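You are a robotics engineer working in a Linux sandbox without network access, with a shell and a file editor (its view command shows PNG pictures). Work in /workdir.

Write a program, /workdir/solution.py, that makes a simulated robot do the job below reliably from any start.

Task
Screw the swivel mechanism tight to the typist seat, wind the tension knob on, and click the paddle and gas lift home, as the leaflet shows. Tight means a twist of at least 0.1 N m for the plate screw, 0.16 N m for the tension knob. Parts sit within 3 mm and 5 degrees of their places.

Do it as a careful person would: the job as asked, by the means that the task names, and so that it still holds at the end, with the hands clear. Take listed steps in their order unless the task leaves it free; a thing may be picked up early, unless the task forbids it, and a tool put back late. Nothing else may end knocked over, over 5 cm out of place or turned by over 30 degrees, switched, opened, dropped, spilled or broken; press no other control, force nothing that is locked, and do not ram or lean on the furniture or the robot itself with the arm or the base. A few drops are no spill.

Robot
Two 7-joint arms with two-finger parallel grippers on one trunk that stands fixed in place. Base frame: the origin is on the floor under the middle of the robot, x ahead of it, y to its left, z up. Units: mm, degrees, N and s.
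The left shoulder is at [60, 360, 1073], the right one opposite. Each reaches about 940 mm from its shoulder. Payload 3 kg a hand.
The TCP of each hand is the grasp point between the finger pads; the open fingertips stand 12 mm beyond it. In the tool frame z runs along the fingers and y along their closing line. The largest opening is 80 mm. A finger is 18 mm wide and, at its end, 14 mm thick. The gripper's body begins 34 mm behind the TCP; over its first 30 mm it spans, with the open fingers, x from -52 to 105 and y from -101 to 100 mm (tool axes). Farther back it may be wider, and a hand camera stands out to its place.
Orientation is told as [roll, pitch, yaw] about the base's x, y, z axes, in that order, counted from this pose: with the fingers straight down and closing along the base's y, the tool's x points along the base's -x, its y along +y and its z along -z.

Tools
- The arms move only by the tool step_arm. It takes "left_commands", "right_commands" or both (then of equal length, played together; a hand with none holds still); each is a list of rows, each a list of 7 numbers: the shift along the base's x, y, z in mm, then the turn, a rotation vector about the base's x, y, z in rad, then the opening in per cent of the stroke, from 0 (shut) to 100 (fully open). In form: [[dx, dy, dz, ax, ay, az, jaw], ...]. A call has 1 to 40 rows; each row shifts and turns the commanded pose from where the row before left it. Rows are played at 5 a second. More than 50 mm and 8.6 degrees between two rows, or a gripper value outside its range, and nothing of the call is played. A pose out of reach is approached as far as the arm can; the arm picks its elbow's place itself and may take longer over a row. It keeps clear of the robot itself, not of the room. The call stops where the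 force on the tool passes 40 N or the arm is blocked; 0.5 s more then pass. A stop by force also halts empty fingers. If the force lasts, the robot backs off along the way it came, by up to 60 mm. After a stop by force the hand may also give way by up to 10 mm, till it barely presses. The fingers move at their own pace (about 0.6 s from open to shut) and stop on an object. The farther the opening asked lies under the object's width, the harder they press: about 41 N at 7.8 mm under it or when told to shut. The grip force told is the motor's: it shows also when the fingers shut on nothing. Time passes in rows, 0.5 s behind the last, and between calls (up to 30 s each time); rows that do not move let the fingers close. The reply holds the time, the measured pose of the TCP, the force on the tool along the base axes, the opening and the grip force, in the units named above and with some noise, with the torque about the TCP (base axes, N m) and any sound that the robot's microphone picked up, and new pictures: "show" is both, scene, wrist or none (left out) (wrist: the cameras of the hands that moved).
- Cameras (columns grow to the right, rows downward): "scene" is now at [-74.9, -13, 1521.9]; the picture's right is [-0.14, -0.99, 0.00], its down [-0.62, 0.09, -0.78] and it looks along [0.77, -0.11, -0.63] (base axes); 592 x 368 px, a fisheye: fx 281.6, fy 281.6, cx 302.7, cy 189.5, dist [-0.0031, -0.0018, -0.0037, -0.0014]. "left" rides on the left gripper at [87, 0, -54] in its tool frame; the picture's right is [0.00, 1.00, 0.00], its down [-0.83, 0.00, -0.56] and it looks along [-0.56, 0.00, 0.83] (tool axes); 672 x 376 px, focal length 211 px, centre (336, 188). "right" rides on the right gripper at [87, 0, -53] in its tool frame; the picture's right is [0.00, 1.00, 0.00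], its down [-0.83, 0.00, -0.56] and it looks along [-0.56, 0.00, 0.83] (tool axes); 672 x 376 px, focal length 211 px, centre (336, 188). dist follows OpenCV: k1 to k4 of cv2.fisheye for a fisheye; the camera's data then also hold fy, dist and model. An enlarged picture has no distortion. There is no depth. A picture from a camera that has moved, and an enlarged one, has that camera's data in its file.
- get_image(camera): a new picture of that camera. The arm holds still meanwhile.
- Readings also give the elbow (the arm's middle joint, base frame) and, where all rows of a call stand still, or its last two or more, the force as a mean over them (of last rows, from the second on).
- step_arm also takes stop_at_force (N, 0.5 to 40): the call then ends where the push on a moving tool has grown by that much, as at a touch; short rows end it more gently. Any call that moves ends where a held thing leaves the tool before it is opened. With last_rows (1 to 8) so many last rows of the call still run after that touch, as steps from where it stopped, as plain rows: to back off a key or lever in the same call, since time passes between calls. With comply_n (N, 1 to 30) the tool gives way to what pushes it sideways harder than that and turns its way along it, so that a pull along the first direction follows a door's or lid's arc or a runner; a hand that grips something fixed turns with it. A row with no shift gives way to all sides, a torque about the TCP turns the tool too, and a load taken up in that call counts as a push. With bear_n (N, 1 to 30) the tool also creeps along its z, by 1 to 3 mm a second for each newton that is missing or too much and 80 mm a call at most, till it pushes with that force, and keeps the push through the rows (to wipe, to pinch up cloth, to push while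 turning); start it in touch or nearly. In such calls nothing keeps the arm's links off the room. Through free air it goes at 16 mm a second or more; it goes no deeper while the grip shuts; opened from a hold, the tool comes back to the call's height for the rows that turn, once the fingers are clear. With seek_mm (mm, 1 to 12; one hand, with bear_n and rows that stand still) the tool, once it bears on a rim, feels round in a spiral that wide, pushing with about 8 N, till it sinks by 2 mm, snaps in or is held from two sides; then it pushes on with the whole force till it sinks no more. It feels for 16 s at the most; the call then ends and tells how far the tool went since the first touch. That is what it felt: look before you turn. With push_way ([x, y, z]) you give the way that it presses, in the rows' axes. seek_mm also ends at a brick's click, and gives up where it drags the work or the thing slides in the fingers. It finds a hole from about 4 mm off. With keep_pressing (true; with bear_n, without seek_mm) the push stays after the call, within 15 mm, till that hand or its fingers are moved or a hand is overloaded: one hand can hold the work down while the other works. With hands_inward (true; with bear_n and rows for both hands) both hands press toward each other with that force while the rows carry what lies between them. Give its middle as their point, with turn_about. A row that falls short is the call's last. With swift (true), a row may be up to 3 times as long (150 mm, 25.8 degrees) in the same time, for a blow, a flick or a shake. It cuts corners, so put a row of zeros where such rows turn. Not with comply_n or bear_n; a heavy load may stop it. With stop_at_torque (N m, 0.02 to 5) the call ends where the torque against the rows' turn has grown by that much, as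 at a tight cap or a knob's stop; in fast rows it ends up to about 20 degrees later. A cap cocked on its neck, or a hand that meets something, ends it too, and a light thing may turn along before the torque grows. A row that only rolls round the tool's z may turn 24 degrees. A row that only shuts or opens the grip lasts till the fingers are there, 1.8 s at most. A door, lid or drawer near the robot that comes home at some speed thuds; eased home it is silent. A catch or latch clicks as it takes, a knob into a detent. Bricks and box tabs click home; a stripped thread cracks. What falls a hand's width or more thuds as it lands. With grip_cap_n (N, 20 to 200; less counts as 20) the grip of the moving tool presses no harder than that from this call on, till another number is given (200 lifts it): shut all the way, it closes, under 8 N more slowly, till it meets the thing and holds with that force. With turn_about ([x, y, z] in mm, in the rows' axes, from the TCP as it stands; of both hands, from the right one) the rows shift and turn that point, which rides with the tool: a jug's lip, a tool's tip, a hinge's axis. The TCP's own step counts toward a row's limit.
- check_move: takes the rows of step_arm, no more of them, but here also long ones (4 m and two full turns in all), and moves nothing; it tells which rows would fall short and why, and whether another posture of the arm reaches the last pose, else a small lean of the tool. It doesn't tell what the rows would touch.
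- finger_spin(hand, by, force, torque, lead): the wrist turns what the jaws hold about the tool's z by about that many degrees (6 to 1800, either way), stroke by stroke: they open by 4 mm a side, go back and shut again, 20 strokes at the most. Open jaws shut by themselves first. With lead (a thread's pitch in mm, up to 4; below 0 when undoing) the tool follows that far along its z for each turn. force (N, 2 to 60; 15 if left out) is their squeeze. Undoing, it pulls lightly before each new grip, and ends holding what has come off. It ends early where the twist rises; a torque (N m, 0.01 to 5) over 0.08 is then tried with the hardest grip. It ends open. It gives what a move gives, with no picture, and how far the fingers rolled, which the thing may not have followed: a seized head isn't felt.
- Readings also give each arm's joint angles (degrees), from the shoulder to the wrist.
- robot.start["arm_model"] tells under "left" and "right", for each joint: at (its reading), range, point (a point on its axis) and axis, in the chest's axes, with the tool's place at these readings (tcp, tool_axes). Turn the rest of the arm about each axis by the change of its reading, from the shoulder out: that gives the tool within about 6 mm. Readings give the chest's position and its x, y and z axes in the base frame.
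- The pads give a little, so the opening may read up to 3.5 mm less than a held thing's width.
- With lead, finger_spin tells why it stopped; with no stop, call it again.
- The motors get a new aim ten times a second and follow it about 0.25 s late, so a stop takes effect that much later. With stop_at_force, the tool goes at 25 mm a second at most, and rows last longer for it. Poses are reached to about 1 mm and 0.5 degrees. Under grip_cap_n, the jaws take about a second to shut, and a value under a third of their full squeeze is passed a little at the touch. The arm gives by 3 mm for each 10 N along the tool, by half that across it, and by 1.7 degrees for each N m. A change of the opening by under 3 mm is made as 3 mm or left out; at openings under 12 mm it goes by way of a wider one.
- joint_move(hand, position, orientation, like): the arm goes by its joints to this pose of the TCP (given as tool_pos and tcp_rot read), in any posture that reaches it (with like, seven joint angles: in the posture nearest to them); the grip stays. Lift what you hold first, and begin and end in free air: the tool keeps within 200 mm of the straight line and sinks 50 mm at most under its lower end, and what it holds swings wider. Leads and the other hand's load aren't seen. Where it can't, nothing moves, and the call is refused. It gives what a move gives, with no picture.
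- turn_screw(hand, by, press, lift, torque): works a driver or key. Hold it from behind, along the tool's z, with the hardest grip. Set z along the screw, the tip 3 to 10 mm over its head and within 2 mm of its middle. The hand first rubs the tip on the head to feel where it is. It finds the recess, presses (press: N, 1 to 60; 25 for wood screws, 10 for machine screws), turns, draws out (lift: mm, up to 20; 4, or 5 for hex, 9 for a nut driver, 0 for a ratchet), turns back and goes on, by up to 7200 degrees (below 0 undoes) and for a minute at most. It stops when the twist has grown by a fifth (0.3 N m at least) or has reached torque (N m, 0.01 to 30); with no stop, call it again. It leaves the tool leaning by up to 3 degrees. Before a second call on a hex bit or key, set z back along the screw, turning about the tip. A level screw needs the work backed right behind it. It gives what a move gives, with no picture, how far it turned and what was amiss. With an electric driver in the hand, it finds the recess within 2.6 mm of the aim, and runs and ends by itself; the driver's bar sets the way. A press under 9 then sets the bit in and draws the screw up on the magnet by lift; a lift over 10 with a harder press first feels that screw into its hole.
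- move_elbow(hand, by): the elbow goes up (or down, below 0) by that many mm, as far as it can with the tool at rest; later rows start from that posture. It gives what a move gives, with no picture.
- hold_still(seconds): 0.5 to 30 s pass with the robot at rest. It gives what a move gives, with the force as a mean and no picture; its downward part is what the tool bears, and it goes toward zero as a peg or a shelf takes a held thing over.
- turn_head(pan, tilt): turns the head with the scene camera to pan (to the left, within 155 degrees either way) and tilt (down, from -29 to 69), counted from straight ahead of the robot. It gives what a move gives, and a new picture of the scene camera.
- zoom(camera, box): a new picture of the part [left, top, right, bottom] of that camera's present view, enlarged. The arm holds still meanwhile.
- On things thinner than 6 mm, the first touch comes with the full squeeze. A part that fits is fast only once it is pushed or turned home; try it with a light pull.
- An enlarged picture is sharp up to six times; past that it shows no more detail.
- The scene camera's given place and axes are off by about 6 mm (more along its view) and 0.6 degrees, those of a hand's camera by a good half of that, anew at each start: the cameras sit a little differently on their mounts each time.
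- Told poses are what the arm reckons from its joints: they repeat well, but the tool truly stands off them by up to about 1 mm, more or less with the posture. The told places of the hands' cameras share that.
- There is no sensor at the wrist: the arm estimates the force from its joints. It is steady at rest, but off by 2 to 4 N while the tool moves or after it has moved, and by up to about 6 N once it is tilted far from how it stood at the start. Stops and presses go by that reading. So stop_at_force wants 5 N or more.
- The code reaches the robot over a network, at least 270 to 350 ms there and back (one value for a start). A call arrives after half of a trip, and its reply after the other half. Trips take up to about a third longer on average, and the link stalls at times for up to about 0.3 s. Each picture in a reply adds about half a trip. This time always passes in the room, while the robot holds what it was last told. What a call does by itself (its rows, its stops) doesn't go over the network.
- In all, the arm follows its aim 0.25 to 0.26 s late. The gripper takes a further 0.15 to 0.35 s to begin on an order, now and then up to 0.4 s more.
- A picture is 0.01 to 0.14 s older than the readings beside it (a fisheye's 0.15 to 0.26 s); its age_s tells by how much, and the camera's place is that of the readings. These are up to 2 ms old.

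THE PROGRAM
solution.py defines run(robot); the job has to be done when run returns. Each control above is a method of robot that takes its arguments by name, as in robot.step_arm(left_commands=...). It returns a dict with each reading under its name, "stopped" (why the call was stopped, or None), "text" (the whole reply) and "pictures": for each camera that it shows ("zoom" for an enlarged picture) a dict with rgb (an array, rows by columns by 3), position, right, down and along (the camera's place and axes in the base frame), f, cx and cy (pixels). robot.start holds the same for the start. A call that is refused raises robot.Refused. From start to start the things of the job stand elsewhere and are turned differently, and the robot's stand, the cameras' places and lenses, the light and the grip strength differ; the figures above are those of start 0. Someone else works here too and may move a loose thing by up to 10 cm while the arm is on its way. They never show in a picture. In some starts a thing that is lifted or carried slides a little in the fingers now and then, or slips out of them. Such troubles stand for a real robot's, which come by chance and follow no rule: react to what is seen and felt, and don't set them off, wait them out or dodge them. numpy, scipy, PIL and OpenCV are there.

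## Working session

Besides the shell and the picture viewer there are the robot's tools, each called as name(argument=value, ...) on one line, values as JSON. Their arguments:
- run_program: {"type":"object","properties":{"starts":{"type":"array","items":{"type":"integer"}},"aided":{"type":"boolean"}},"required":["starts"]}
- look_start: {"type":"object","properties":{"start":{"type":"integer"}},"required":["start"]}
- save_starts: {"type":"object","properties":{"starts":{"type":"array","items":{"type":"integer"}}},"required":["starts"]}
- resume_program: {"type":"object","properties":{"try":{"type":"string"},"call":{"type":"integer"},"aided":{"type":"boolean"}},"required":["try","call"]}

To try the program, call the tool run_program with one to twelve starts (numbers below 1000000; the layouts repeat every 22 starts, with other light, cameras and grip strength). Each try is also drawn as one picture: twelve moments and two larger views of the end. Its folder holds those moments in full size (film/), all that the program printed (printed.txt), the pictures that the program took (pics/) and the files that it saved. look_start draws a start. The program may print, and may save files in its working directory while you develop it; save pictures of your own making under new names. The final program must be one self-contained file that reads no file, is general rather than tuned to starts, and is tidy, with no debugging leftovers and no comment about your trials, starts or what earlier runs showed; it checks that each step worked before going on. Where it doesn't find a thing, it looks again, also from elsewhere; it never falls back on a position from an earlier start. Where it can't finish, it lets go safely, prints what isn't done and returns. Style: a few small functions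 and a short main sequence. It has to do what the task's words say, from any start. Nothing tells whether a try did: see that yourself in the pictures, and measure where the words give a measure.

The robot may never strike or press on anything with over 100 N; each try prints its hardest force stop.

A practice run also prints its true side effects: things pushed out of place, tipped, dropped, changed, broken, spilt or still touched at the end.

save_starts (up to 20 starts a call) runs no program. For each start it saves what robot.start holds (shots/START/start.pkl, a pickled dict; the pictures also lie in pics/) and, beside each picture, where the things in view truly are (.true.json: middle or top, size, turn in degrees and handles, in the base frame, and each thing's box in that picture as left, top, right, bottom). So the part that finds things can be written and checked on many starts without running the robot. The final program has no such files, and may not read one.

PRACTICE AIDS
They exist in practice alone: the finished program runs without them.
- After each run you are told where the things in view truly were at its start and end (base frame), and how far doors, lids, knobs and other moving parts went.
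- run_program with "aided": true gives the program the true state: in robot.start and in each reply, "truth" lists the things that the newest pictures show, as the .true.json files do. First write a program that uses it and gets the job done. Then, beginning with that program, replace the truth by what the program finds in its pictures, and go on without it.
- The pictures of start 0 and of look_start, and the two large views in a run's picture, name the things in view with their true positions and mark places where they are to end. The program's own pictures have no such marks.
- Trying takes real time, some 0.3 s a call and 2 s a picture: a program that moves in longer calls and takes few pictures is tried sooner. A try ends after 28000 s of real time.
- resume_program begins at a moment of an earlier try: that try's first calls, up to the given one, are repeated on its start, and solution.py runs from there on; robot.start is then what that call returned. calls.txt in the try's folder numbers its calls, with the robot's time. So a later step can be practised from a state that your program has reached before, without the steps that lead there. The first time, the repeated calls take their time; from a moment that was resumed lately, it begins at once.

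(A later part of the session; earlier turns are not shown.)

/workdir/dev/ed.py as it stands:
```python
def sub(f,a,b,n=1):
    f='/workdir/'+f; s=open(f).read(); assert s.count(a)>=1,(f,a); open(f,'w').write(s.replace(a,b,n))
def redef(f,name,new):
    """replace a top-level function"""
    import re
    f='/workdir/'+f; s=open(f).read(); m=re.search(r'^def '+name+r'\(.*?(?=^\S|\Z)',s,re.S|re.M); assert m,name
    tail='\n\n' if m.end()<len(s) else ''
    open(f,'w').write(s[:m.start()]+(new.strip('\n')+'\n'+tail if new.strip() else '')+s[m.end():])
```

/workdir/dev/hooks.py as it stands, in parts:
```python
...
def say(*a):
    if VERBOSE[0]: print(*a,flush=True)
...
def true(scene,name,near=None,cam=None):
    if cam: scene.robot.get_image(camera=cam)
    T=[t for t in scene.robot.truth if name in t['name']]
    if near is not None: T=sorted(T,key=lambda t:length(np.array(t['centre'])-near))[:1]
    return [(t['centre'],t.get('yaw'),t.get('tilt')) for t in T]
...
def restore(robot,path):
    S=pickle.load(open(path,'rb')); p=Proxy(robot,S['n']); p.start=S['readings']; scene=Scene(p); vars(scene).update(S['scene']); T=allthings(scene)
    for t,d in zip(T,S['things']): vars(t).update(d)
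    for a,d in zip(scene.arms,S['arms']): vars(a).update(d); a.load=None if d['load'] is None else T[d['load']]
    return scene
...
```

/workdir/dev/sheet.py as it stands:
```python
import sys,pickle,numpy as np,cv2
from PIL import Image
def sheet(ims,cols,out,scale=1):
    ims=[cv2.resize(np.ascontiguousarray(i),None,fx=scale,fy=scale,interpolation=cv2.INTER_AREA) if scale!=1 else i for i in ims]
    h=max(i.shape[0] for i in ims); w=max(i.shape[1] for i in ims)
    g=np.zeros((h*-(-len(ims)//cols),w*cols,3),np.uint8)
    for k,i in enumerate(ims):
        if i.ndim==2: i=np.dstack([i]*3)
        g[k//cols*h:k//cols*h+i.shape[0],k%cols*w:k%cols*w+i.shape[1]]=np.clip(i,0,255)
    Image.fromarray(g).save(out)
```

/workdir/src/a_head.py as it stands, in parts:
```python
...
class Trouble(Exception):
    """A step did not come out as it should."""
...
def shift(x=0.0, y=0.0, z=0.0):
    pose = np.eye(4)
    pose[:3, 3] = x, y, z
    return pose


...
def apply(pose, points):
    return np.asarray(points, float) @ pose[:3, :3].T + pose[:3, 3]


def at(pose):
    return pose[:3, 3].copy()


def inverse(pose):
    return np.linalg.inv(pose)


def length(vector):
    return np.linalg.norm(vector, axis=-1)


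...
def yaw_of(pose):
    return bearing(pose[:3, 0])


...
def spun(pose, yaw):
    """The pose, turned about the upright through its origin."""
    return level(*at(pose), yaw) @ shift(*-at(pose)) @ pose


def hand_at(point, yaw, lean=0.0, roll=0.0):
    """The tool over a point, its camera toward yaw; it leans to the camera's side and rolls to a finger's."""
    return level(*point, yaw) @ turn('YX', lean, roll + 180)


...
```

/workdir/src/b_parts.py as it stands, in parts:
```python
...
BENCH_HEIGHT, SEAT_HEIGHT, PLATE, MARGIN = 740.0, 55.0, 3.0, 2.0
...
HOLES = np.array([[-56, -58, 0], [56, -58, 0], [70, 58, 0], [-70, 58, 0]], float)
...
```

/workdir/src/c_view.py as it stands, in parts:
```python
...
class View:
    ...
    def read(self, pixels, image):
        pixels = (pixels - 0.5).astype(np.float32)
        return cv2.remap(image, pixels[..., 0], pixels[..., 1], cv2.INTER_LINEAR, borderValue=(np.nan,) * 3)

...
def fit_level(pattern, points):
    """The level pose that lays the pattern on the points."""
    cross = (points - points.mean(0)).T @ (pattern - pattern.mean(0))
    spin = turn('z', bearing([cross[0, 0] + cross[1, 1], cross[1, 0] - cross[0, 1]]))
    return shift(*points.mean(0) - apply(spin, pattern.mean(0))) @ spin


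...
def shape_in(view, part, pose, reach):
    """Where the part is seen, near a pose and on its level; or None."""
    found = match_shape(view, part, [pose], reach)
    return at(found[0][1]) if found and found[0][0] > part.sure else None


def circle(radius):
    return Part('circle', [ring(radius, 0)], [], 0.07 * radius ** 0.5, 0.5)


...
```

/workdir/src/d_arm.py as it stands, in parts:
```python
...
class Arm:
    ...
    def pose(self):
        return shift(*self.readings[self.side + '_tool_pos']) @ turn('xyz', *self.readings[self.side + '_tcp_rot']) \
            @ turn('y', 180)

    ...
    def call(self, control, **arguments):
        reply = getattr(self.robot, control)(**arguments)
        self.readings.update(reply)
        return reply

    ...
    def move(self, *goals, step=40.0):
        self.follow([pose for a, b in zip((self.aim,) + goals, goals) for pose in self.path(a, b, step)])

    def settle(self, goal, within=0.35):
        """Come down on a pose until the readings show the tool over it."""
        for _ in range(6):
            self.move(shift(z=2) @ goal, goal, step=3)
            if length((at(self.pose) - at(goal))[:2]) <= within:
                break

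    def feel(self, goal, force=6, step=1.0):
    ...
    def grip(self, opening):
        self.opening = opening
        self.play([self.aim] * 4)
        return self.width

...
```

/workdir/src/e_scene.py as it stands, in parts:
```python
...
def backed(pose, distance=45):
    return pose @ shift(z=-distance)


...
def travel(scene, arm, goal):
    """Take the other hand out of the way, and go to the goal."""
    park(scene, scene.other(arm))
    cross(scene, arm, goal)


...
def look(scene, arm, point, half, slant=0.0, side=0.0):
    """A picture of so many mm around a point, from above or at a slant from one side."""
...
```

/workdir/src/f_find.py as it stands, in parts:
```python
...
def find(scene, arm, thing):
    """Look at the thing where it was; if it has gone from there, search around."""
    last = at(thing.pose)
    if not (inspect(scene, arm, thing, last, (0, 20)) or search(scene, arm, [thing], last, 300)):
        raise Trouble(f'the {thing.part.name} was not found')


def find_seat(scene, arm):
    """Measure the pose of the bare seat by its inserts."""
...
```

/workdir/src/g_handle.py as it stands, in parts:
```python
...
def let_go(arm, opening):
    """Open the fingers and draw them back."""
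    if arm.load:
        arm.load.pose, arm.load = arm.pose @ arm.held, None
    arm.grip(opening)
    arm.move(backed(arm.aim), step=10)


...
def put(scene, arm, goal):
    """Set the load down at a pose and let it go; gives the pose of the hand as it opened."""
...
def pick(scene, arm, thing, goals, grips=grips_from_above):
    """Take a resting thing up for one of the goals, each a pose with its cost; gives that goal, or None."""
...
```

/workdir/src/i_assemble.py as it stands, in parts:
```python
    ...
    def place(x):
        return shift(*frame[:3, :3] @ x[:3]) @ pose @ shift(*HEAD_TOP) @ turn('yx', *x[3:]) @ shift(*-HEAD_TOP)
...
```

```bash
cd /workdir; cat src/i_assemble.py; cat dev/hooks.py dev/x3.py dev/build.sh dev/ed.py dev/see.py
```

```text
# ---------------------------------------------------------------- the steps of the leaflet

def misfit(scene, arm):
    """Look into each hole of the plate for the bore of its insert; gives how far apart they are at the worst."""
    holes, bores = [], []
    for guess in apply(scene.mechanism.pose, HOLES + [0, 0, PLATE]):
        view = look(scene, arm, guess, 12)
        hole = shape_in(view, circle(4.2), shift(*guess), 5)
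        bore = None if hole is None else shape_in(view, circle(2.8), shift(*hole - [0, 0, 9]), 3)
        if bore is None:
            return np.inf
        holes.append(hole - [0, 0, PLATE])
        bores.append(bore + [0, 0, 9 - PLATE])
    scene.mechanism.pose, scene.seat = fit_level(HOLES, np.array(holes)), fit_level(HOLES, np.array(bores))
    return length(apply(scene.mechanism.pose, HOLES) - apply(scene.seat, HOLES)).max()


def place_mechanism(scene):
    """Set the mechanism on the seat, and shift it till its holes lie over the inserts."""
    arm, mechanism = scene.left, scene.mechanism
    find_seat(scene, arm)
    find(scene, arm, mechanism)
    origin = mechanism.pose
    if pick(scene, arm, mechanism, [(scene.seat, 0)]) is None:
        raise Trouble('the hand finds no way to bring the mechanism to the seat')
    for _ in range(6):
        hand = put(scene, arm, scene.seat)
        find(scene, arm, mechanism)
        if length(apply(mechanism.pose, HOLES) - apply(scene.seat, HOLES)).max() < 2 and misfit(scene, arm) < 0.8:
            return
        arm.opening = 60
        travel(scene, arm, backed(hand))
        close_on(arm, mechanism, Grip(inverse(mechanism.pose) @ hand, 60, (33, 39), 0))
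    put(scene, arm, origin)
    raise Trouble('the holes of the mechanism did not come over the inserts')


def head_in(view, pose, frame, stiffness):
    """The pose of an upright screw by the bright ring on its head, or None; stiffness holds it along the frame's axes."""
    top = apply(pose, HEAD_TOP)
    image, grid = view.plan(view.light(), top, 15, 0.2)
    spots = round_spots(image, 0.2, (3.4, 4.3), (4.7, 6)) * (abs(grid - top).max(2) < 9)
    if spots.max() < 0.25:
        return None
    start = np.r_[(grid.reshape(-1, 3)[spots.argmax()] - top) @ frame[:3, :3], 0, 0]

    def place(x):
        return shift(*frame[:3, :3] @ x[:3]) @ pose @ shift(*HEAD_TOP) @ turn('yx', *x[3:]) @ shift(*-HEAD_TOP)
    return place(fit_outline(view, [ring(HEAD_RING, HEAD_TOP[2])], place, start, (0.8, 0.5, 0.4), [*stiffness, 0.01, 0.01]))


def stands_in(arm, hole):
    """The pose of a screw that stands upright in the hole, or None."""
    guess = shift(*hole + [0, 0, 6])
    pose = head_in(arm.shoot(at(guess), 14), guess, np.eye(4), (0.3, 0.3, 0.3))
    return pose if pose is not None and pose[2, 2] > 0.99 and length(at(pose) - at(guess)) < 5 else None


def set_screw(scene, k):
    """Stand one of the screws that lie ready in a hole."""
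    hole = apply(scene.mechanism.pose, HOLES[k] + [0, 0, PLATE])
    arm = scene.nearer(hole)
    screw = max((screw for screw in scene.screws if not screw.fitted), key=lambda screw: arm.sign * screw.pose[1, 3])
    find(scene, arm, screw)
    goal = pick(scene, arm, screw, turns_at(shift(*hole - SCREW_TIP - [0, 0, 4.5])), level_grips)
    if goal is None:
        raise Trouble('the hand finds no way to bring a screw to its hole')
    hole = sight(scene, arm, goal @ inverse(arm.held), circle(4.2), shift(*hole))
    seen = head_in(arm.shoot(at(arm.pose @ arm.held), 14), arm.pose @ arm.held, arm.pose, (0.4, 0, 0))
    if seen is None:
        raise Trouble('the screw was not seen in the fingers')
    say('   held', arm.held[:3, 3], (inverse(arm.pose) @ seen)[:3, 3], np.degrees(seen[:2, 2]))
    arm.held = inverse(arm.pose) @ seen
    hand = level(*hole - SCREW_TIP, yaw_of(goal)) @ inverse(arm.held)
    arm.settle(shift(z=2.5) @ hand)
    arm.shoot(hole, 14)
    arm.feel(shift(z=-4.5) @ hand)
    say('   in', at(arm.pose) - at(hand), arm.force)
    if arm.pose[2, 3] > hand[2, 3] - 2.5:
        arm.move(shift(z=20) @ hand, step=8)
        raise Trouble('the screw did not go into its hole')
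    let_go(arm, 22)
    seen = stands_in(arm, hole)
    if seen is None:
        raise Trouble('the screw does not stand in its hole')
    say('   stands', at(seen) - hole, np.degrees(seen[:2, 2]), true(scene, 'plate screw', hole))
    screw.pose, screw.fitted = seen, True


def driver_grips(driver, floor):
    """The driver is held leaning, so that the camera sees its bit past the way bar."""
    return [Grip(hand_at((0, 0, -16), 180, lean), 64, (39, 45), lean) for lean in (17, 21, 25, 30)]


def find_bit(scene, arm):
    """Hold the driver over its rack and see where its bit is; a slip turns it about the fingers."""
    travel(scene, arm, shift(z=95) @ scene.driver.pose @ inverse(arm.held))
    guess = arm.pose @ arm.held @ shift(*DRIVER_TIP)
    tip = shape_in(arm.shoot(at(guess), 30), BIT, guess, 20)
    if tip is None:
        raise Trouble('the bit of the driver was not seen')
    was, now = apply(inverse(arm.pose), [at(guess), tip])
    say('   bit', tip - at(guess))
    arm.held = nudge(np.r_[0, 0, 0, np.degrees(np.cross(was, now)) / (was @ was)]) @ arm.held


def take_driver(scene):
    arm, driver = scene.right, scene.driver
    find_driver(scene)
    tips = [at(screw.pose) + [0, 0, 15] for screw in scene.screws]
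    for grip in driver_grips(driver, 0):
        poses = [driver.pose] + [level(*tip - DRIVER_TIP, arm.outward(tip)) for tip in tips]
        if all(arm.reaches(shift(z=rise) @ pose @ grip.pose) for pose in poses for rise in (0, 110)):
            arm.opening = grip.opening
            travel(scene, arm, shift(z=45) @ driver.pose @ grip.pose)
            close_on(arm, driver, grip)
            return arm.move(shift(z=90) @ arm.aim, step=10)
    raise Trouble('the driver cannot be brought to all of the screws')


def drive(scene, screw):
    """Press the driver on a screw until its clutch clicks."""
    arm = scene.right
    find_bit(scene, arm)

    def hand(top):
        return level(*top - DRIVER_TIP, arm.outward(top)) @ inverse(arm.held)
    travel(scene, arm, shift(z=25) @ hand(at(screw.pose)))
    guess = shift(*at(screw.pose)[:2], arm.bench + SEAT_HEIGHT + PLATE + 6)
    seen = head_in(arm.shoot(at(guess), 14), guess, np.eye(4), (0, 0, 3))
    if seen is None:
        raise Trouble('the head of a screw was not seen')
    top = apply(seen, HEAD_TOP)
    arm.settle(shift(z=3) @ hand(top))
    arm.shoot(top, 20)
    arm.feel(shift(z=-9) @ hand(top), force=5)
    say('   touch', at(arm.pose) - at(hand(top)), at(seen) - at(screw.pose))
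    clicked = any('click' in arm.bear(9, rows=10)['text'] for _ in range(8))
    sunk = hand(top)[2, 3] - arm.pose[2, 3]
    say('   driven', clicked, at(arm.pose) - at(hand(top)), arm.force, arm.readings['right_torque'])
    arm.move(shift(z=30) @ arm.aim, step=6)
    arm.shoot(top, 20)
    say('   ', true(scene, 'plate screw', top))


def return_driver(scene):
    arm, driver = scene.right, scene.driver
    find_bit(scene, arm)
    mouth = apply(scene.station, RACK_HOLE)
    hole = shape_in(arm.shoot(mouth, 20), circle(4.7), shift(*mouth), 8)
    say('   rack', hole - mouth)
    hand = shift(*hole - mouth) @ driver.pose @ inverse(arm.held)
    arm.settle(shift(z=70) @ hand)
    arm.feel(shift(z=-2) @ hand, step=3)
    say('   home', at(arm.pose) - at(hand))
    arm.load = None
    arm.grip(64)
    arm.move(shift(z=45) @ arm.aim, step=10)


# ======== dev hooks
import pickle, os, sys, time, traceback
from PIL import Image
np.set_printoptions(precision=1, suppress=True, linewidth=220)
TRUE={}; SHOTS=[0]; VERBOSE=[1]
def say(*a):
    if VERBOSE[0]: print(*a,flush=True)
class Proxy:
    def __init__(s,robot,n=0): s.robot,s.n,s.start,s.Refused,s.truth=robot,n,robot.start,robot.Refused,[]
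    def __getattr__(s,name):
        f=getattr(s.robot,name)
        def g(**k):
            s.n+=1; r=f(**k); s.last=r
            if name in('zoom','get_image','turn_head'): s.truth=r.get('truth',[])
            extra=' | '.join(l for l in r['text'].split('\n') if l.startswith(('heard','stopped','fingers','strokes','sank','seek','went')))
            if r.get('stopped') or 'heard' in extra or name=='finger_spin' or 'seek_mm' in k: say(f'   #{s.n} {name} >',brief(r))
            return r
        return g
def brief(r):
    return ' | '.join(l for l in r['text'].split('\n') if not l.startswith(('left_','right_','chest','head','clock','left joints','right joints','stops so','truth')))[:330]
_shoot=Arm.shoot
def shoot(self,point,half):
    v=_shoot(self,point,half); v.truth=self.robot.truth; v.n=self.robot.n
    os.makedirs('v',exist_ok=True)
    pickle.dump(dict(rgb=v.rgb.astype(np.uint8),f=v.f,centre=v.centre,told=v.told,pose=v.pose,point=point,half=half,tcp=self.pose,held=self.held,width=self.width,side=self.side,bench=self.bench,truth=v.truth,by=[f.name for f in traceback.extract_stack()[-5:-1]]),open(f'v/{v.n:04d}.pkl','wb'))
    return v
Arm.shoot=shoot
def draw(view,name,pieces=None,pose=None,marks=()):
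    im=view.rgb.astype(np.uint8).copy()
    if pieces is not None:
        for u in view.project(apply(pose,outline(view,pieces,pose,5)[0])): cv2.circle(im,(int(u[0]),int(u[1])),0,(255,0,255),-1)
    for m in marks:
        u=view.project(m); cv2.drawMarker(im,(int(u[0]),int(u[1])),(0,255,0),cv2.MARKER_CROSS,9)
    Image.fromarray(im).save(f'd{view.n:04d}_{name}.png')
def true(scene,name,near=None,cam=None):
    if cam: scene.robot.get_image(camera=cam)
    T=[t for t in scene.robot.truth if name in t['name']]
    if near is not None: T=sorted(T,key=lambda t:length(np.array(t['centre'])-near))[:1]
    return [(t['centre'],t.get('yaw'),t.get('tilt')) for t in T]
def pp(pose): return 'None' if pose is None else f'{at(pose)} y{yaw_of(pose):.1f}'
def show(a,tag=''):
    r=a.readings; h=a.side
    say(tag,'#',a.robot.n,r['clock'],r[h+'_tool_pos'],r[h+'_tcp_rot'],'F',r[h+'_contact_force'],'w',a.width,'q',[int(q) for q in r[h+'_joint angles']])
PARTS={p.name:p for p in (MECHANISM,SCREW,KNOB,PADDLE,LIFT,DRIVER)}
def allthings(scene): return [scene.mechanism,scene.knob,scene.paddle,scene.lift,scene.driver,*scene.screws]
def checkpoint(scene,name):
    T=allthings(scene)
    S=dict(n=scene.robot.n,scene={k:v for k,v in vars(scene).items() if isinstance(v,(np.ndarray,int,float,set))},things=[{k:v for k,v in vars(t).items() if k!='part'} for t in T],
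           arms=[dict({k:v for k,v in vars(a).items() if k not in('robot','readings','load')},load=T.index(a.load) if a.load else None) for a in scene.arms],readings={k:v for k,v in scene.left.readings.items() if k not in('pictures','truth')})
    pickle.dump(S,open(f'ck_{name}.pkl','wb')); say('CHECKPOINT',name,'call',S['n'],'clock',scene.left.readings['clock'])
def restore(robot,path):
    S=pickle.load(open(path,'rb')); p=Proxy(robot,S['n']); p.start=S['readings']; scene=Scene(p); vars(scene).update(S['scene']); T=allthings(scene)
    for t,d in zip(T,S['things']): vars(t).update(d)
    for a,d in zip(scene.arms,S['arms']): vars(a).update(d); a.load=None if d['load'] is None else T[d['load']]
    return scene
def wrapf(name,after):
    f=globals()[name]
    def g(*a,**k):
        r=f(*a,**k); after(r,*a,**k); return r
    globals()[name]=g
wrapf('overview',lambda r,s:say('overview',pp(s.seat),at(s.station)))
wrapf('calibrate',lambda r,s,a:say('calibrate',a.side,at(a.mount),Rotation.from_matrix(a.mount[:3,:3]).as_rotvec(degrees=True).round(2).tolist(),pp(s.seat),true(s,'seat')))
wrapf('find_driver',lambda r,s:say('driver',at(s.station),true(s,'electric')))
wrapf('matches',lambda r,s,a,v,t,near,reach:VERBOSE[0]>1 and say('  matches',v.n,t.part.name,near[:2].round(),[(round(float(c),2),*at(p)[:2].round().tolist()) for c,p in r[:3]]))
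wrapf('carry',lambda r,s,a,t,g:say(' carried',r,a.side,t.part.name,'#',s.robot.n))
wrapf('inspect',lambda r,s,a,t,p,*k:say(' inspect',s.robot.n,t.part.name,r,pp(t.pose) if r else p,true(s,t.part.name,p)))
wrapf('sink_lift',lambda r,s,a,m,f:say(' sunk',at(s.lift.pose),true(s,'lift',cam=a.side)))
wrapf('take',lambda r,s,a,t,g:(say(' take',a.side,t.part.name,pp(t.pose),'lean',a.split(a.pose)[0][:2].round(),'cost',round(g.cost,1),'w',a.width,'#',s.robot.n)))
wrapf('move_both',lambda r,s,*a,**k:r and say('  both',r,at(s.left.pose),s.left.force,at(s.right.pose),s.right.force))
wrapf('find_seat',lambda r,s,a:say('seat',a.side,pp(s.seat),true(s,'seat')))
wrapf('misfit',lambda r,s,a:say('  misfit',round(r,2),(at(s.mechanism.pose)-at(s.seat))[:2]))
wrapf('sight',lambda r,s,a,h,part,p:say('  sight',r-at(p)))
def run(robot):
    scene=restore(robot,'/workdir/runs/030_start5/ck_near.pkl')
    place_mechanism(scene)
    checkpoint(scene,'mech')
    arm=scene.left
    for p in (STUD,SOCKET,TAB):
        for slant,side in ((0,0),(40,0),(40,90)):
            look(scene,arm,apply(scene.mechanism.pose,p),25,slant,side+yaw_of(scene.seat))
    for k in range(4): set_screw(scene,k)
    checkpoint(scene,'set')
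    take_driver(scene)
    for s in scene.screws: drive(scene,s)
    return_driver(scene)
    checkpoint(scene,'driven')
#!/bin/bash
# dev/build.sh experiment.py  -> solution.py for practice; without argument the plain program
cd /workdir
if [ -z "$1" ]; then cat src/*.py > solution.py; else cat src/*.py dev/hooks.py "$@" > solution.py; fi
python3 -m py_compile solution.py
def sub(f,a,b,n=1):
    f='/workdir/'+f; s=open(f).read(); assert s.count(a)>=1,(f,a); open(f,'w').write(s.replace(a,b,n))
def redef(f,name,new):
    """replace a top-level function"""
    import re
    f='/workdir/'+f; s=open(f).read(); m=re.search(r'^def '+name+r'\(.*?(?=^\S|\Z)',s,re.S|re.M); assert m,name
    tail='\n\n' if m.end()<len(s) else ''
    open(f,'w').write(s[:m.start()]+(new.strip('\n')+'\n'+tail if new.strip() else '')+s[m.end():])
exec(open('/workdir/dev/off.py').read())
run,cols,scale=sys.argv[1],int(sys.argv[2]),float(sys.argv[3])
V=[load(run,int(n)) for n in sys.argv[4:]] or views(run)
sheet([label(bright(v.rgb,.8),v.n) for v in V],cols,'/workdir/my/a.png',scale)
```

```bash
cd /workdir; cat runs/032_start5/printed.txt | cut -c1-260; echo ----; cat runs/031_start5/printed.txt | cut -c1-260; cat dev/off.py; ls my start0/pics
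```

```text
seat left [664.4  11.6 794.1] y-89.9 [([667.0, 10.0, 767.0], -90.0, 0)]
 inspect 213 mechanism True [671.4 285.  739.1] y88.6 [([675.0, 309.0, 770.0], 88.0, 0)]
 take left mechanism [672.7 284.3 739.1] y88.8 lean [0. 0.] cost -12.5 w 36.7 # 220
 inspect 233 mechanism True [662.6   9.5 794.1] y-89.4 [([665.0, -15.0, 825.0], -90.0, 0)]
 inspect 245 mechanism True [664.   12.  794.1] y-89.5 [([666.0, -12.0, 825.0], -90.0, 0)]
  misfit 1.52 [-0.5  1.1]
 inspect 269 mechanism True [664.5   9.4 794.1] y-89.9 [([667.0, -15.0, 825.0], -90.0, 0)]
 inspect 286 mechanism True [665.9  11.8 794.1] y-90.1 [([668.0, -13.0, 825.0], -90.0, 0)]
  misfit 1.69 [1.1 0.6]
 inspect 306 mechanism True [664.7  10.7 794.1] y-89.1 [([667.0, -14.0, 825.0], -89.0, 0)]
 inspect 320 mechanism True [664.6  10.6 794.1] y-90.4 [([666.0, -14.0, 825.0], -91.0, 0)]
  misfit 1.73 [ 0.1 -0.4]
Traceback (most recent call last):
  File "solution.py", line 1402, in run
    place_mechanism(scene)
    ~~~~~~~~~~~~~~~^^^^^^^
  File "solution.py", line 1202, in place_mechanism
    raise Trouble('the holes of the mechanism did not come over the inserts')
<run_path>.Trouble: the holes of the mechanism did not come over the inserts
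----
 inspect 211 mechanism True [671.5 285.  739.1] y88.5 [([675.0, 309.0, 770.0], 88.0, 0)]
seat left [664.5  11.7 794.1] y-89.9 [([667.0, 10.0, 767.0], -90.0, 0)]
 take left mechanism [672.3 284.1 739.1] y88.8 lean [0. 0.] cost -12.5 w 36.7 # 220
 inspect 227 mechanism True [662.8   9.6 794.1] y-89.6 [([665.0, -15.0, 825.0], -90.0, 0)]
  hole 0 left [-1.1 -1.6]
  hole 1 left [-1.3 -0.9]
  hole 2 left [-1.7 -1.5]
  hole 3 left [-1.4 -1.7]
 inspect 246 mechanism True [663.4  11.1 794.1] y-89.8 [([665.0, -13.0, 825.0], -90.0, 0)]
  hole 0 left [-0.3  0.1]
  hole 1 left [-1.2  0.7]
  hole 2 left [-1.4 -0.2]
  hole 3 left [-0.9 -0.4]
 inspect 265 mechanism True [664.1  10.6 794.1] y-89.7 [([667.0, -14.0, 825.0], -90.0, 0)]
  hole 0 left [ 1.  -0.1]
  hole 1 left [-0.1  0.1]
  hole 2 left [-0.6  0.4]
  hole 3 left [-0.4 -0.2]
CHECKPOINT mech call 273 clock 697.6
  hole 0 left [-0.2  0.9]
 inspect 277 screw True [530.7  96.3 799.3] y-179.1 [([538.0, 95.0, 799.0], 54.0, 78)]
 take left screw [530.9  96.7 799.3] y-176.3 lean [  4. -72.] cost -72 w 9.4 # 284
held [[-0.1  0.  -1. ]
 [-6.  -0.   8.5]]
held [[-0.2  0.  -1. ]
 [-7.1 -0.7 10. ]]
   #296 step_arm > stopped in row 8 (left hand): the force on the tool passed its limit at 40 N (the readings are from after the stop); the commanded pose is now the measured one
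True [ 0.9 -0.6  0.1] [ 0.1  1.  -1.2]
[([608.0, 68.0, 798.0], 99.0, 0)]
  hole 1 right [2.  0.7]
 inspect 307 screw True [533.3 -70.3 800.4] y-179.9 [([539.0, -71.0, 799.0], 51.0, 78)]
 take right screw [534.4 -70.3 800.4] y179.2 lean [ -1. -72.] cost -72 w 9.6 # 314
held [[-0.1  0.  -1. ]
 [-6.  -0.   8.5]]
held [[  0.   -0.   -1. ]
 [-11.4   0.1  11.2]]
   #326 step_arm > stopped in row 9 (right hand): the force on the tool changed by as much as was asked; the commanded pose now lies on the row's line, as far along as the tool got
True [-0.  -0.3  3.2] [ 0.1  1.  -1.3]
[([612.0, -42.0, 801.0], -121.0, 54)]
  hole 2 right [ 2.1 -0.3]
 inspect 336 screw True [532.6 -26.3 800.4] y178.2 [([537.0, -27.0, 799.0], -53.0, 78)]
 take right screw [532.9 -26.4 800.4] y178.5 lean [ -2. -72.] cost -72 w 9.6 # 344
held [[-0.1  0.  -1. ]
 [-6.   0.   8.5]]
held [[-0.2 -0.  -1. ]
 [-6.6 -0.7  6.9]]
   #356 step_arm > stopped in row 9 (right hand): the force on the tool changed by as much as was asked; the commanded pose now lies on the row's line, as far along as the tool got
True [ 0.3 -0.3  1.5] [ 0.8 -0.5  1.5]
[([724.0, -58.0, 798.0], -62.0, 0)]
  hole 3 left None
 inspect 367 screw True [534.   13.7 799.3] y-178.8 [([541.0, 13.0, 799.0], 51.0, 78)]
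Traceback (most recent call last):
  File "solution.py", line 1276, in run
    for k in range(4): set_screw(scene,k)
                       ~~~~~~~~~^^^^^^^^^
  File "solution.py", line 1182, in set_screw
    goal = pick(scene, arm, screw, turns_at(shift(*hole - SCREW_TIP - [0, 0, 6])), level_grips)
                                                   ~~~~~^~~~~~~~~~~
TypeError: unsupported operand type(s) for -: 'NoneType' and 'float'
# offline helpers: loads the sources
import sys,glob,pickle; sys.path.insert(0,'/workdir/dev')
for f in sorted(glob.glob('/workdir/src/*.py')): exec(compile(open(f).read(),f,'exec'))
from sheet import sheet
np.set_printoptions(precision=2, suppress=True, linewidth=200)
def unlog(e):
    v=View.__new__(View); v.rgb=e['rgb'].astype(np.float32); v.f=e['f']; v.centre=e['centre']; v.told=e['told']; v.pose=e['pose']; return v
def overlay(view,pieces,pose,crop=None,size=200,img=None):
    im=(view.rgb if img is None else np.dstack([img]*3) if img.ndim==2 else img).clip(0,255).astype(np.uint8)
    u=view.project(apply(pose,outline(view,pieces,pose,3)[0]))
    if crop:
        c=view.project(at(pose)); s=size/(2*crop*view.f/length(at(pose)-at(view.pose)))
        im=cv2.warpAffine(im,np.array([[s,0,size/2-s*(c[0]-.5)],[0,s,size/2-s*(c[1]-.5)]]),(size,size),flags=cv2.INTER_CUBIC); u=(u-c)*s+size/2+.5
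    else: im=im.copy()
    for p in u: cv2.circle(im,(int(p[0]),int(p[1])),0,(255,0,255),-1)
    return im
def load(run,n):
    e=pickle.load(open(glob.glob(f'/workdir/runs/{run}/v/{n:04d}.pkl')[0],'rb')); v=unlog(e); v.e=e; v.n=n; return v
def views(run):
    return [load(run,int(f[-8:-4])) for f in sorted(glob.glob(f'/workdir/runs/{run}/v/*.pkl'))]
def label(im,t):
    im=np.ascontiguousarray(np.clip(im,0,255).astype(np.uint8)); cv2.putText(im,str(t),(4,26),0,.9,(255,0,255),2); return im
def bright(im,g=.65): return 255*(np.clip(im,0,255)/255.)**g
my:
a.png
b.png
scenes.png

start0/pics:
000_left.json
000_left.png
000_right.json
000_right.png
000_scene.json
000_scene.png
```

View /workdir/start0/pics/000_scene.png

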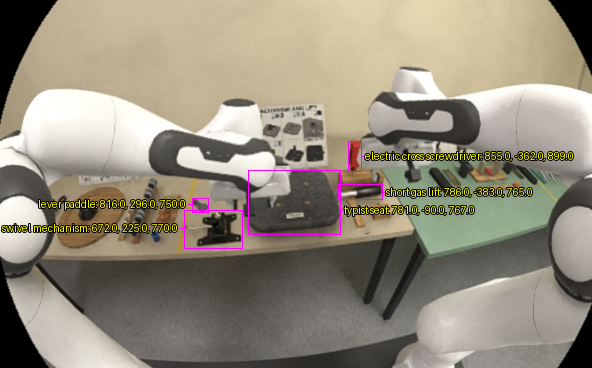

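```bash
cd /workdir; ls runs/032_start5; sed -n 225,250p runs/032_start5/calls.txt | cut -c1-200
```

```text
calls.txt
film
film.png
pics
printed.txt
solution.py
v
225 576.3 s step_arm
226 577.5 s step_arm
227 578.7 s step_arm
228 579.9 s step_arm
229 581.3 s step_arm
230 583.2 s step_arm
231 585.0 s step_arm
232 587.9 s step_arm
233 588.2 s zoom
234 592.0 s step_arm
235 595.3 s step_arm
236 597.3 s step_arm
237 598.4 s step_arm
238 600.0 s step_arm
239 602.8 s step_arm
240 604.0 s step_arm
241 605.4 s step_arm
242 607.4 s step_arm
243 609.2 s step_arm
244 612.1 s step_arm
245 612.4 s zoom
246 616.1 s step_arm
247 616.4 s zoom
248 625.3 s step_arm
249 625.6 s zoom
250 628.1 s step_arm
```

```bash
cd /workdir; cat > dev/x4.py <<'E'
def err(arm,goal):
    return (at(arm.pose)-at(goal)).round(2).tolist(), Rotation.from_matrix(arm.pose[:3,:3]@goal[:3,:3].T).as_rotvec(degrees=True).round(2).tolist()
def run(robot):
    scene=restore(robot,'/workdir/runs/030_start5/ck_near.pkl')
    arm=scene.left
    goal=hand_at((660,20,900),90)
    travel(scene,arm,goal); say('arr',err(arm,goal))
    def raw(rows):
        r=arm.call('step_arm',left_commands=[[*map(float,x),100*arm.opening/80] for x in rows]); return r
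    Z=[0]*6
    for i in range(3): raw([Z]*2); say('still',err(arm,goal))
    for i in range(4): raw([[.3,0,0,0,0,0]]); say('x+.3',err(arm,goal))
    for i in range(4): raw([[-.3,0,0,0,0,0]]); say('x-.3',err(arm,goal))
    for i in range(4): raw([[0,.3,0,0,0,0]]); say('y+.3',err(arm,goal))
    for i in range(4): raw([[0,-.3,0,0,0,0]]); say('y-.3',err(arm,goal))
    for i in range(4): raw([[0,0,0,0,0,np.radians(.2)]]); say('yaw+.2',err(arm,goal))
    for i in range(4): raw([[0,0,0,0,0,-np.radians(.2)]]); say('yaw-.2',err(arm,goal))
    for i in range(3): raw([[0,0,2,0,0,0],[0,0,-2,0,0,0]]); say('updown',err(arm,goal))
    for i in range(3):
        raw([[s*np.cos(a)-s*np.cos(a-1.57),s*np.sin(a)-s*np.sin(a-1.57),0,0,0,0] for s in (1,.5) for a in (0,1.57,3.14,4.71)]); say('circle',err(arm,goal))
E
dev/build.sh dev/x4.py
```

```text
(no output)
```

resume_program(try="030_start5", call=209, aided=true)

```text
start 5: the program ran to its end; ended at 585 s after 34 calls; force stops 0; side effects: none; picture: runs/033_start5/film.png
truly, at the start (base frame, mm): typist seat middle [731.0, 9.0, 767.0], turned -90.0 degrees; swivel mechanism middle [675.0, 309.0, 770.0], turned 88.0 degrees; plate screw middle [533.0, -99.0, 744.0], turned -14.0 degrees; plate screw middle [550.0, -60.0, 744.0], turned 91.0 degrees; plate screw middle [648.0, -421.0, 744.0], turned -150.0 degrees; plate screw middle [726.0, -280.0, 744.0], turned 167.0 degrees; tension knob middle [801.0, 301.0, 754.0], turned -42.0 degrees; lever paddle middle [885.0, 331.0, 750.0], turned -180.0 degrees; short gas lift middle [547.0, -404.0, 765.0], turned 89.0 degrees; electric cross screwdriver middle [805.0, -263.0, 899.0], turned -90.0 degrees; way bar (green end pushed in: it drives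 in; red: o middle [800.0, -263.0, 848.0], slid to 5.0 (shut -5.0, open 5.0); cross screwdriver middle [805.0, -348.0, 841.0], turned -90.0 degrees; electric cross screwdriver shaft middle [806.0, -263.0, 795.0], turned to -0.0 degrees (shut 0.0, open 360.0)
truly, at the end (base frame, mm): typist seat middle [667.0, 10.0, 767.0], turned -90.0 degrees; swivel mechanism middle [675.0, 309.0, 770.0], turned 88.0 degrees; plate screw middle [538.0, -28.0, 799.0], turned -53.0 degrees; plate screw middle [539.0, -72.0, 799.0], turned 51.0 degrees; plate screw middle [538.0, 95.0, 799.0], turned 54.0 degrees; plate screw middle [541.0, 12.0, 799.0], turned 51.0 degrees; tension knob middle [801.0, 301.0, 754.0], turned -42.0 degrees; lever paddle middle [885.0, 331.0, 750.0], turned -180.0 degrees; short gas lift middle [616.0, -335.0, 841.0], turned 129.0 degrees; electric cross screwdriver middle [805.0, -263.0, 899.0], turned -90.0 degrees; way bar (green end pushed in: it drives in; red: o middle [800.0, -263.0, 848.0], slid to 5.0 (shut -5.0, open 5.0); electric cross screwdriver shaft middle [806.0, -263.0, 795.0], turned to -0.0 degrees (shut 0.0, open 360.0); cross screwdriver middle [805.0, -348.0, 841.0], turned -90.0 degrees; leaflet middle [1065.0, 10.0, 873.0], turned -90.0 degrees
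truly, parts that move: way bar (green end pushed in: it drives in; red: o slides from -5 (shut) to 5 (open) mm: 5 at the start, 5 to 5 on the way, 5 at the end; electric cross screwdriver shaft turns from 0 (shut) to 360 (open) degrees: -0 at the start, -0 to -0 on the way, -0 at the end
arr ([0.2, -0.1, 0.9], [0.1, -0.0, -0.3])
still ([0.2, -0.3, 0.7], [0.1, -0.0, -0.3])
still ([0.2, -0.3, 0.7], [0.1, -0.0, -0.3])
still ([0.2, -0.3, 0.7], [0.1, -0.0, -0.3])
x+.3 ([0.2, -0.3, 0.7], [0.1, -0.0, -0.3])
x+.3 ([0.2, -0.3, 0.7], [0.1, -0.0, -0.3])
x+.3 ([1.4, -0.1, 0.5], [0.1, 0.1, -0.2])
x+.3 ([1.3, -0.1, 0.6], [0.1, -0.0, -0.2])
x-.3 ([1.3, -0.1, 0.6], [0.1, -0.0, -0.2])
x-.3 ([1.3, -0.1, 0.6], [0.1, -0.0, -0.2])
x-.3 ([0.3, -0.3, 0.8], [0.1, -0.0, -0.2])
x-.3 ([0.3, -0.3, 0.7], [0.1, 0.1, -0.2])
y+.3 ([0.3, -0.3, 0.8], [0.1, -0.0, -0.2])
y+.3 ([0.3, -0.3, 0.8], [0.1, -0.0, -0.2])
y+.3 ([0.4, 0.9, 0.5], [0.1, -0.0, -0.2])
y+.3 ([0.4, 0.8, 0.5], [0.1, -0.0, -0.2])
y-.3 ([0.4, 0.8, 0.5], [0.1, -0.0, -0.2])
y-.3 ([0.4, 0.8, 0.5], [0.1, -0.0, -0.2])
y-.3 ([0.4, -0.5, 0.7], [0.1, -0.0, -0.2])
y-.3 ([0.4, -0.4, 0.7], [0.1, -0.0, -0.2])
yaw+.2 ([0.4, -0.4, 0.7], [0.1, 0.0, 0.3])
yaw+.2 ([0.4, -0.4, 0.7], [0.1, 0.0, 0.3])
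yaw+.2 ([0.5, -0.3, 0.7], [0.1, 0.0, 0.8])
yaw+.2 ([0.4, -0.4, 0.7], [0.1, 0.1, 0.8])
yaw-.2 ([0.4, -0.4, 0.7], [0.1, 0.1, 0.8])
yaw-.2 ([0.3, -0.4, 0.6], [0.1, 0.1, 0.2])
yaw-.2 ([0.4, -0.4, 0.7], [0.1, 0.1, 0.3])
yaw-.2 ([0.4, -0.4, 0.7], [0.1, 0.1, 0.3])
updown ([0.3, -0.4, 0.7], [0.1, 0.1, 0.3])
updown ([0.4, -0.4, 0.3], [0.1, 0.0, 0.3])
updown ([0.3, -0.4, 0.5], [0.1, 0.1, 0.3])
circle ([0.2, -0.2, 0.2], [0.1, 0.1, 0.3])
circle ([0.0, 0.0, 0.4], [0.1, 0.0, 0.3])
circle ([0.2, -0.4, 0.1], [0.1, 0.1, 0.3])
```

```bash
cd /workdir; cat > dev/x4.py <<'E'
def errv(arm,goal):
    return np.r_[at(arm.pose)-at(goal), Rotation.from_matrix(arm.pose[:3,:3]@goal[:3,:3].T).as_rotvec(degrees=True)]
def run(robot):
    scene=restore(robot,'/workdir/runs/030_start5/ck_near.pkl')
    arm=scene.left
    def raw(rows):
        r=arm.call('step_arm',left_commands=[[*map(float,x[:3]),*map(float,np.radians(x[3:])),100*arm.opening/80] for x in rows]); return r
    rng=np.random.default_rng(0)
    for w in ([0,0,2,0,0,0],[0,0,3,0,0,2],[0,0,4,1,1,2]):
      for g in (hand_at((660,20,900),90),hand_at((600,80,880),170,-70)):
        travel(scene,arm,g); say('arr',w,errv(arm,g).round(2).tolist())
        w=np.array(w,float)
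        for k in range(2):
            goal=shift(*rng.uniform(-.7,.7,2),0)@spun(g,rng.uniform(-.4,.4))
            for i in range(4):
                e=errv(arm,goal)
                raw([w-(0.8 if i else 1)*e,-w]); say('  ',k,i,errv(arm,goal).round(2).tolist())
        arm.aim=arm.pose
E
dev/build.sh dev/x4.py
```

```text
(no output)
```

resume_program(try="030_start5", call=209)

```text
start 5: the program crashed; ended at 561 s after 10 calls; force stops 0; side effects: none; picture: runs/034_start5/film.png
truly, at the start (base frame, mm): typist seat middle [731.0, 9.0, 767.0], turned -90.0 degrees; swivel mechanism middle [675.0, 309.0, 770.0], turned 88.0 degrees; plate screw middle [533.0, -99.0, 744.0], turned -14.0 degrees; plate screw middle [550.0, -60.0, 744.0], turned 91.0 degrees; plate screw middle [648.0, -421.0, 744.0], turned -150.0 degrees; plate screw middle [726.0, -280.0, 744.0], turned 167.0 degrees; tension knob middle [801.0, 301.0, 754.0], turned -42.0 degrees; lever paddle middle [885.0, 331.0, 750.0], turned -180.0 degrees; short gas lift middle [547.0, -404.0, 765.0], turned 89.0 degrees; electric cross screwdriver middle [805.0, -263.0, 899.0], turned -90.0 degrees; way bar (green end pushed in: it drives in; red: o middle [800.0, -263.0, 848.0], slid to 5.0 (shut -5.0, open 5.0); cross screwdriver middle [805.0, -348.0, 841.0], turned -90.0 degrees; electric cross screwdriver shaft middle [806.0, -263.0, 795.0], turned to -0.0 degrees (shut 0.0, open 360.0)
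truly, at the end (base frame, mm): typist seat middle [667.0, 10.0, 767.0], turned -90.0 degrees; swivel mechanism middle [675.0, 309.0, 770.0], turned 88.0 degrees; plate screw middle [538.0, -28.0, 799.0], turned -53.0 degrees; plate screw middle [539.0, -72.0, 799.0], turned 51.0 degrees; plate screw middle [538.0, 95.0, 799.0], turned 54.0 degrees; plate screw middle [541.0, 12.0, 799.0], turned 51.0 degrees; tension knob middle [801.0, 301.0, 754.0], turned -42.0 degrees; short gas lift middle [616.0, -335.0, 841.0], turned 129.0 degrees; way bar (green end pushed in: it drives in; red: o middle [800.0, -263.0, 848.0], slid to 5.0 (shut -5.0, open 5.0); electric cross screwdriver middle [805.0, -263.0, 899.0], turned -90.0 degrees; electric cross screwdriver shaft middle [806.0, -263.0, 795.0], turned to -0.0 degrees (shut 0.0, open 360.0)
truly, parts that move: way bar (green end pushed in: it drives in; red: o slides from -5 (shut) to 5 (open) mm: 5 at the start, 5 to 5 on the way, 5 at the end; electric cross screwdriver shaft turns from 0 (shut) to 360 (open) degrees: -0 at the start, -0 to -0 on the way, -0 at the end
arr [0, 0, 2, 0, 0, 0] [0.1, -0.4, 1.1, 0.2, 0.0, 0.1]
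   0 0 [0.21, -0.18, -0.8, -0.2, 0.1, -0.03]
   0 1 [0.11, 0.12, 0.1, -0.2, 0.1, -0.03]
   0 2 [0.31, 0.02, -1.0, 0.3, 0.1, -0.03]
   0 3 [-0.49, -0.38, 0.8, -0.2, 0.1, -0.03]
   1 0 [0.28, 0.56, -0.7, 0.3, 0.1, -0.23]
   1 1 [0.48, 0.36, 0.5, -0.1, -0.3, 0.07]
   1 2 [-0.42, -0.04, -0.1, -0.1, -0.3, 0.07]
   1 3 [-0.62, 0.06, -0.3, -0.1, 0.2, 0.07]
Traceback (most recent call last):
  File "solution.py", line 1410, in run
    travel(scene,arm,g); say('arr',w,errv(arm,g).round(2).tolist())
    ~~~~~~^^^^^^^^^^^^^
  File "solution.py", line 626, in travel
    cross(scene, arm, goal)
    ~~~~~^^^^^^^^^^^^^^^^^^
  File "solution.py", line 615, in cross
    arm.follow(way(scene, arm, arm.aim, goal))
    ~~~~~~~~~~^^^^^^^^^^^^^^^^^^^^^^^^^^^^^^^^
  File "solution.py", line 467, in follow
    raise Trouble(f'the {self.side} hand did not get where it should: {stopped or "out of reach"}')
<run_path>.Trouble: the left hand did not get where it should: out of reach
```

```bash
cd /workdir; cat > /tmp/p.py <<'E'
exec(open('/workdir/dev/ed.py').read())
sub('src/d_arm.py','''    def settle(self, goal, within=0.35):
        """Come down on a pose until the readings show the tool over it."""
        for _ in range(6):
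            self.move(shift(z=2) @ goal, goal, step=3)
            if length((at(self.pose) - at(goal))[:2]) <= within:
                break
''','''    def settle(self, goal, tip=(0, 0, 0)):
        """Come down on a pose until the readings show that a point in the tool's frame is over its place."""
        for _ in range(8):
            aim = shift(*(goal - self.pose)[:3, :3] @ tip) @ goal
            self.move(shift(z=2) @ aim, aim, step=3)
            if length((apply(self.pose, tip) - apply(goal, tip))[:2]) <= 0.35:
                break
''')
redef('src/i_assemble.py','misfit','''
def misfit(scene, arm):
    """Look into each hole of the plate for the bore of its insert; gives how far apart they are at the worst."""
    holes, bores = [], []
    for guess in apply(scene.mechanism.pose, HOLES + [0, 0, PLATE]):
        view = look(scene, arm, guess, 12)
        holes.append(shape_in(view, circle(4.2), shift(*guess), 5))
        if holes[-1] is None:
            raise Trouble('a hole of the mechanism was not seen')
        bores.append(shape_in(view, circle(2.8), shift(*holes[-1] - [0, 0, 9]), 3))
    scene.mechanism.pose = shift(z=-PLATE) @ fit_level(HOLES, np.array(holes))
    if any(bore is None for bore in bores):
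        return np.inf
    scene.seat = shift(z=9 - PLATE) @ fit_level(HOLES, np.array(bores))
    return length(apply(scene.mechanism.pose, HOLES) - apply(scene.seat, HOLES)).max()


def edge_over(scene, arm, hand):
    """Grip the mechanism where the hand let it go, and move it the last bit; gives the new pose of the hand."""
    arm.opening = 60
    travel(scene, arm, backed(hand))
    arm.move(shift(z=4) @ hand, step=8)
    arm.settle(hand)
    arm.grip(0)
    arm.settle(scene.seat @ inverse(scene.mechanism.pose) @ arm.pose)
    hand, scene.mechanism.pose = arm.pose, scene.seat
    let_go(arm, 60)
    return hand
''')
redef('src/i_assemble.py','place_mechanism','''
def place_mechanism(scene):
    """Set the mechanism on the seat, and shift it till its holes lie over the inserts."""
    arm, mechanism = scene.left, scene.mechanism
    find_seat(scene, arm)
    find(scene, arm, mechanism)
    if pick(scene, arm, mechanism, [(scene.seat, 0)]) is None:
        raise Trouble('the hand finds no way to bring the mechanism to the seat')
    hand = put(scene, arm, scene.seat)
    find(scene, arm, mechanism)
    for allowed in np.linspace(0.7, 1.5, 7):
        if misfit(scene, arm) < allowed:
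            return
        hand = edge_over(scene, arm, hand)
    raise Trouble('the holes of the mechanism did not come over the inserts')
''')
sub('dev/hooks.py',"(at(s.mechanism.pose)-at(s.seat))[:2]))","(at(s.mechanism.pose)-at(s.seat))[:2],round(yaw_of(s.mechanism.pose)-yaw_of(s.seat),2),true(s,'mechanism')))")
E
python3 /tmp/p.py; dev/build.sh dev/x3.py
```

```text
(no output)
```

resume_program(try="030_start5", call=209, aided=true)

```text
start 5: the program crashed; ended at 878 s after 144 calls; force stops 0; side effects: ts screw0 is still touched; picture: runs/035_start5/film.png
truly, at the start (base frame, mm): typist seat middle [731.0, 9.0, 767.0], turned -90.0 degrees; swivel mechanism middle [675.0, 309.0, 770.0], turned 88.0 degrees; plate screw middle [533.0, -99.0, 744.0], turned -14.0 degrees; plate screw middle [550.0, -60.0, 744.0], turned 91.0 degrees; plate screw middle [648.0, -421.0, 744.0], turned -150.0 degrees; plate screw middle [726.0, -280.0, 744.0], turned 167.0 degrees; tension knob middle [801.0, 301.0, 754.0], turned -42.0 degrees; lever paddle middle [885.0, 331.0, 750.0], turned -180.0 degrees; short gas lift middle [547.0, -404.0, 765.0], turned 89.0 degrees; electric cross screwdriver middle [805.0, -263.0, 899.0], turned -90.0 degrees; way bar (green end pushed in: it drives in; red: o middle [800.0, -263.0, 848.0], slid to 5.0 (shut -5.0, open 5.0); cross screwdriver middle [805.0, -348.0, 841.0], turned -90.0 degrees; electric cross screwdriver shaft middle [806.0, -263.0, 795.0], turned to -0.0 degrees (shut 0.0, open 360.0)
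truly, at the end (base frame, mm): typist seat middle [667.0, 10.0, 767.0], turned -90.0 degrees; swivel mechanism middle [667.0, -13.0, 825.0], turned -90.0 degrees; plate screw middle [722.0, -61.0, 828.0], turned -138.0 degrees; plate screw middle [608.0, -45.0, 798.0], turned -115.0 degrees; plate screw middle [609.0, 67.0, 798.0], turned 88.0 degrees; plate screw middle [541.0, 12.0, 799.0], turned 51.0 degrees; tension knob middle [801.0, 301.0, 754.0], turned -42.0 degrees; lever paddle middle [885.0, 331.0, 750.0], turned -180.0 degrees; short gas lift middle [616.0, -335.0, 841.0], turned 129.0 degrees; way bar (green end pushed in: it drives in; red: o middle [800.0, -263.0, 848.0], slid to 5.0 (shut -5.0, open 5.0); electric cross screwdriver shaft middle [806.0, -263.0, 795.0], turned to -0.0 degrees (shut 0.0, open 360.0); electric cross screwdriver middle [805.0, -263.0, 899.0], turned -90.0 degrees; cross screwdriver middle [805.0, -348.0, 841.0], turned -90.0 degrees; leaflet middle [1065.0, 10.0, 873.0], turned -90.0 degrees
truly, parts that move: way bar (green end pushed in: it drives in; red: o slides from -5 (shut) to 5 (open) mm: 5 at the start, 5 to 5 on the way, 5 at the end; electric cross screwdriver shaft turns from 0 (shut) to 360 (open) degrees: -0 at the start, -0 to -0 on the way, -0 at the end
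90.0, 0)]
  misfit 2.22 [-0.7 -1.8] -0.2 [([664.0, -16.0, 825.0], -90.0, 0)]
  misfit 1.88 [-1.7 -0.5] 0.08 [([665.0, -14.0, 825.0], -90.0, 0)]
  misfit 0.7 [-0.  -0.2] 0.39 [([667.0, -13.0, 825.0], -90.0, 0)]
CHECKPOINT mech call 272 clock 685.9
 inspect 292 screw True [530.8  95.7 799.3] y-175.1 [([538.0, 95.0, 799.0], 54.0, 78)]
   #297 step_arm > stopped in row 6 (left hand): the force on the tool changed by as much as was asked; the commanded pose now lies on the row's line, as far along as the tool got
 take left screw [531.4  95.1 799.3] y-176.2 lean [  5. -72.] cost -72 w 9.6 # 300
  sight [0.5 0.2 2.4]
   held [-5.2  0.   8.3] [-4.2 -0.5  9.2] [ 0.4 -1. ]
   in [ 0.1 -0.3 -4.9] [0.5 0.4 0.9]
   stands [0.7 1.  5.9] [-0.  -0.4] [([609.0, 67.0, 798.0], 88.0, 0)]
 inspect 314 screw True [534.2 -70.8 800.4] y179.4 [([539.0, -72.0, 799.0], 51.0, 78)]
   #319 step_arm > stopped in row 7 (right hand): the force on the tool changed by as much as was asked; the commanded pose now lies on the row's line, as far along as the tool got
 take right screw [534.6 -71.1 800.4] y179.4 lean [ -1. -72.] cost -72 w 9.6 # 322
  sight [3.2 0.2 0.8]
   held [-5.2 -0.   8.3] [-4.4  0.2  6.3] [ 1.  -1.7]
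   in [-0.5  0.3 -5.3] [ 1.7 -0.6 -1.7]
   stands [-0.2  0.5  6.1] [-0.7 -0.3] [([608.0, -45.0, 798.0], -115.0, 0)]
 inspect 336 screw True [532.2 -27.2 800.4] y178.7 [([538.0, -28.0, 799.0], -53.0, 78)]
   #341 step_arm > stopped in row 7 (right hand): the force on the tool changed by as much as was asked; the commanded pose now lies on the row's line, as far along as the tool got
 take right screw [533.4 -27.1 800.4] y178.3 lean [ -2. -72.] cost -72 w 9.4 # 344
  sight [3.3 0.2 0.9]
   held [-5.2  0.   8.3] [-8.7 -1.6  9. ] [2.4 3.9]
   #352 step_arm > stopped in row 7 (right hand): the force on the tool changed by as much as was asked; the commanded pose now lies on the row's line, as far along as the tool got
   in [ 0.3  0.3 -1. ] [0.9 0.  0.2]
Traceback (most recent call last):
  File "solution.py", line 1419, in run
    for k in range(4): set_screw(scene,k)
                       ~~~~~~~~~^^^^^^^^^
  File "solution.py", line 1259, in set_screw
    raise Trouble('the screw did not go into its hole')
<run_path>.Trouble: the screw did not go into its hole
```

```bash
cd /workdir; ls runs/035_start5/v | tr '\n' ' '; python3 dev/see.py 035_start5 3 0.6 304 305 307 326 327 329 348 349 351
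```

```text
0211.pkl 0213.pkl 0216.pkl 0228.pkl 0230.pkl 0232.pkl 0234.pkl 0236.pkl 0249.pkl 0251.pkl 0253.pkl 0255.pkl 0266.pkl 0268.pkl 0270.pkl 0272.pkl 0274.pkl 0276.pkl 0278.pkl 0280.pkl 0282.pkl 0284.pkl 0286.pkl 0288.pkl 0290.pkl 0292.pkl 0295.pkl 0302.pkl 0304.pkl 0305.pkl 0307.pkl 0311.pkl 0314.pkl 0317.pkl 0324.pkl 0326.pkl 0327.pkl 0330.pkl 0334.pkl 0336.pkl 0339.pkl 0346.pkl 0348.pkl 0349.pkl 0351.pkl Traceback (most recent call last):
  File "/workdir/dev/see.py", line 3, in <module>
    V=[load(run,int(n)) for n in sys.argv[4:]] or views(run)
       ~~~~^^^^^^^^^^^^
  File "<string>", line 18, in load
IndexError: list index out of range
```

```bash
cd /workdir; python3 dev/see.py 035_start5 3 0.65 304 305 307 326 327 330 348 349 351
```

```text
(no output)
```

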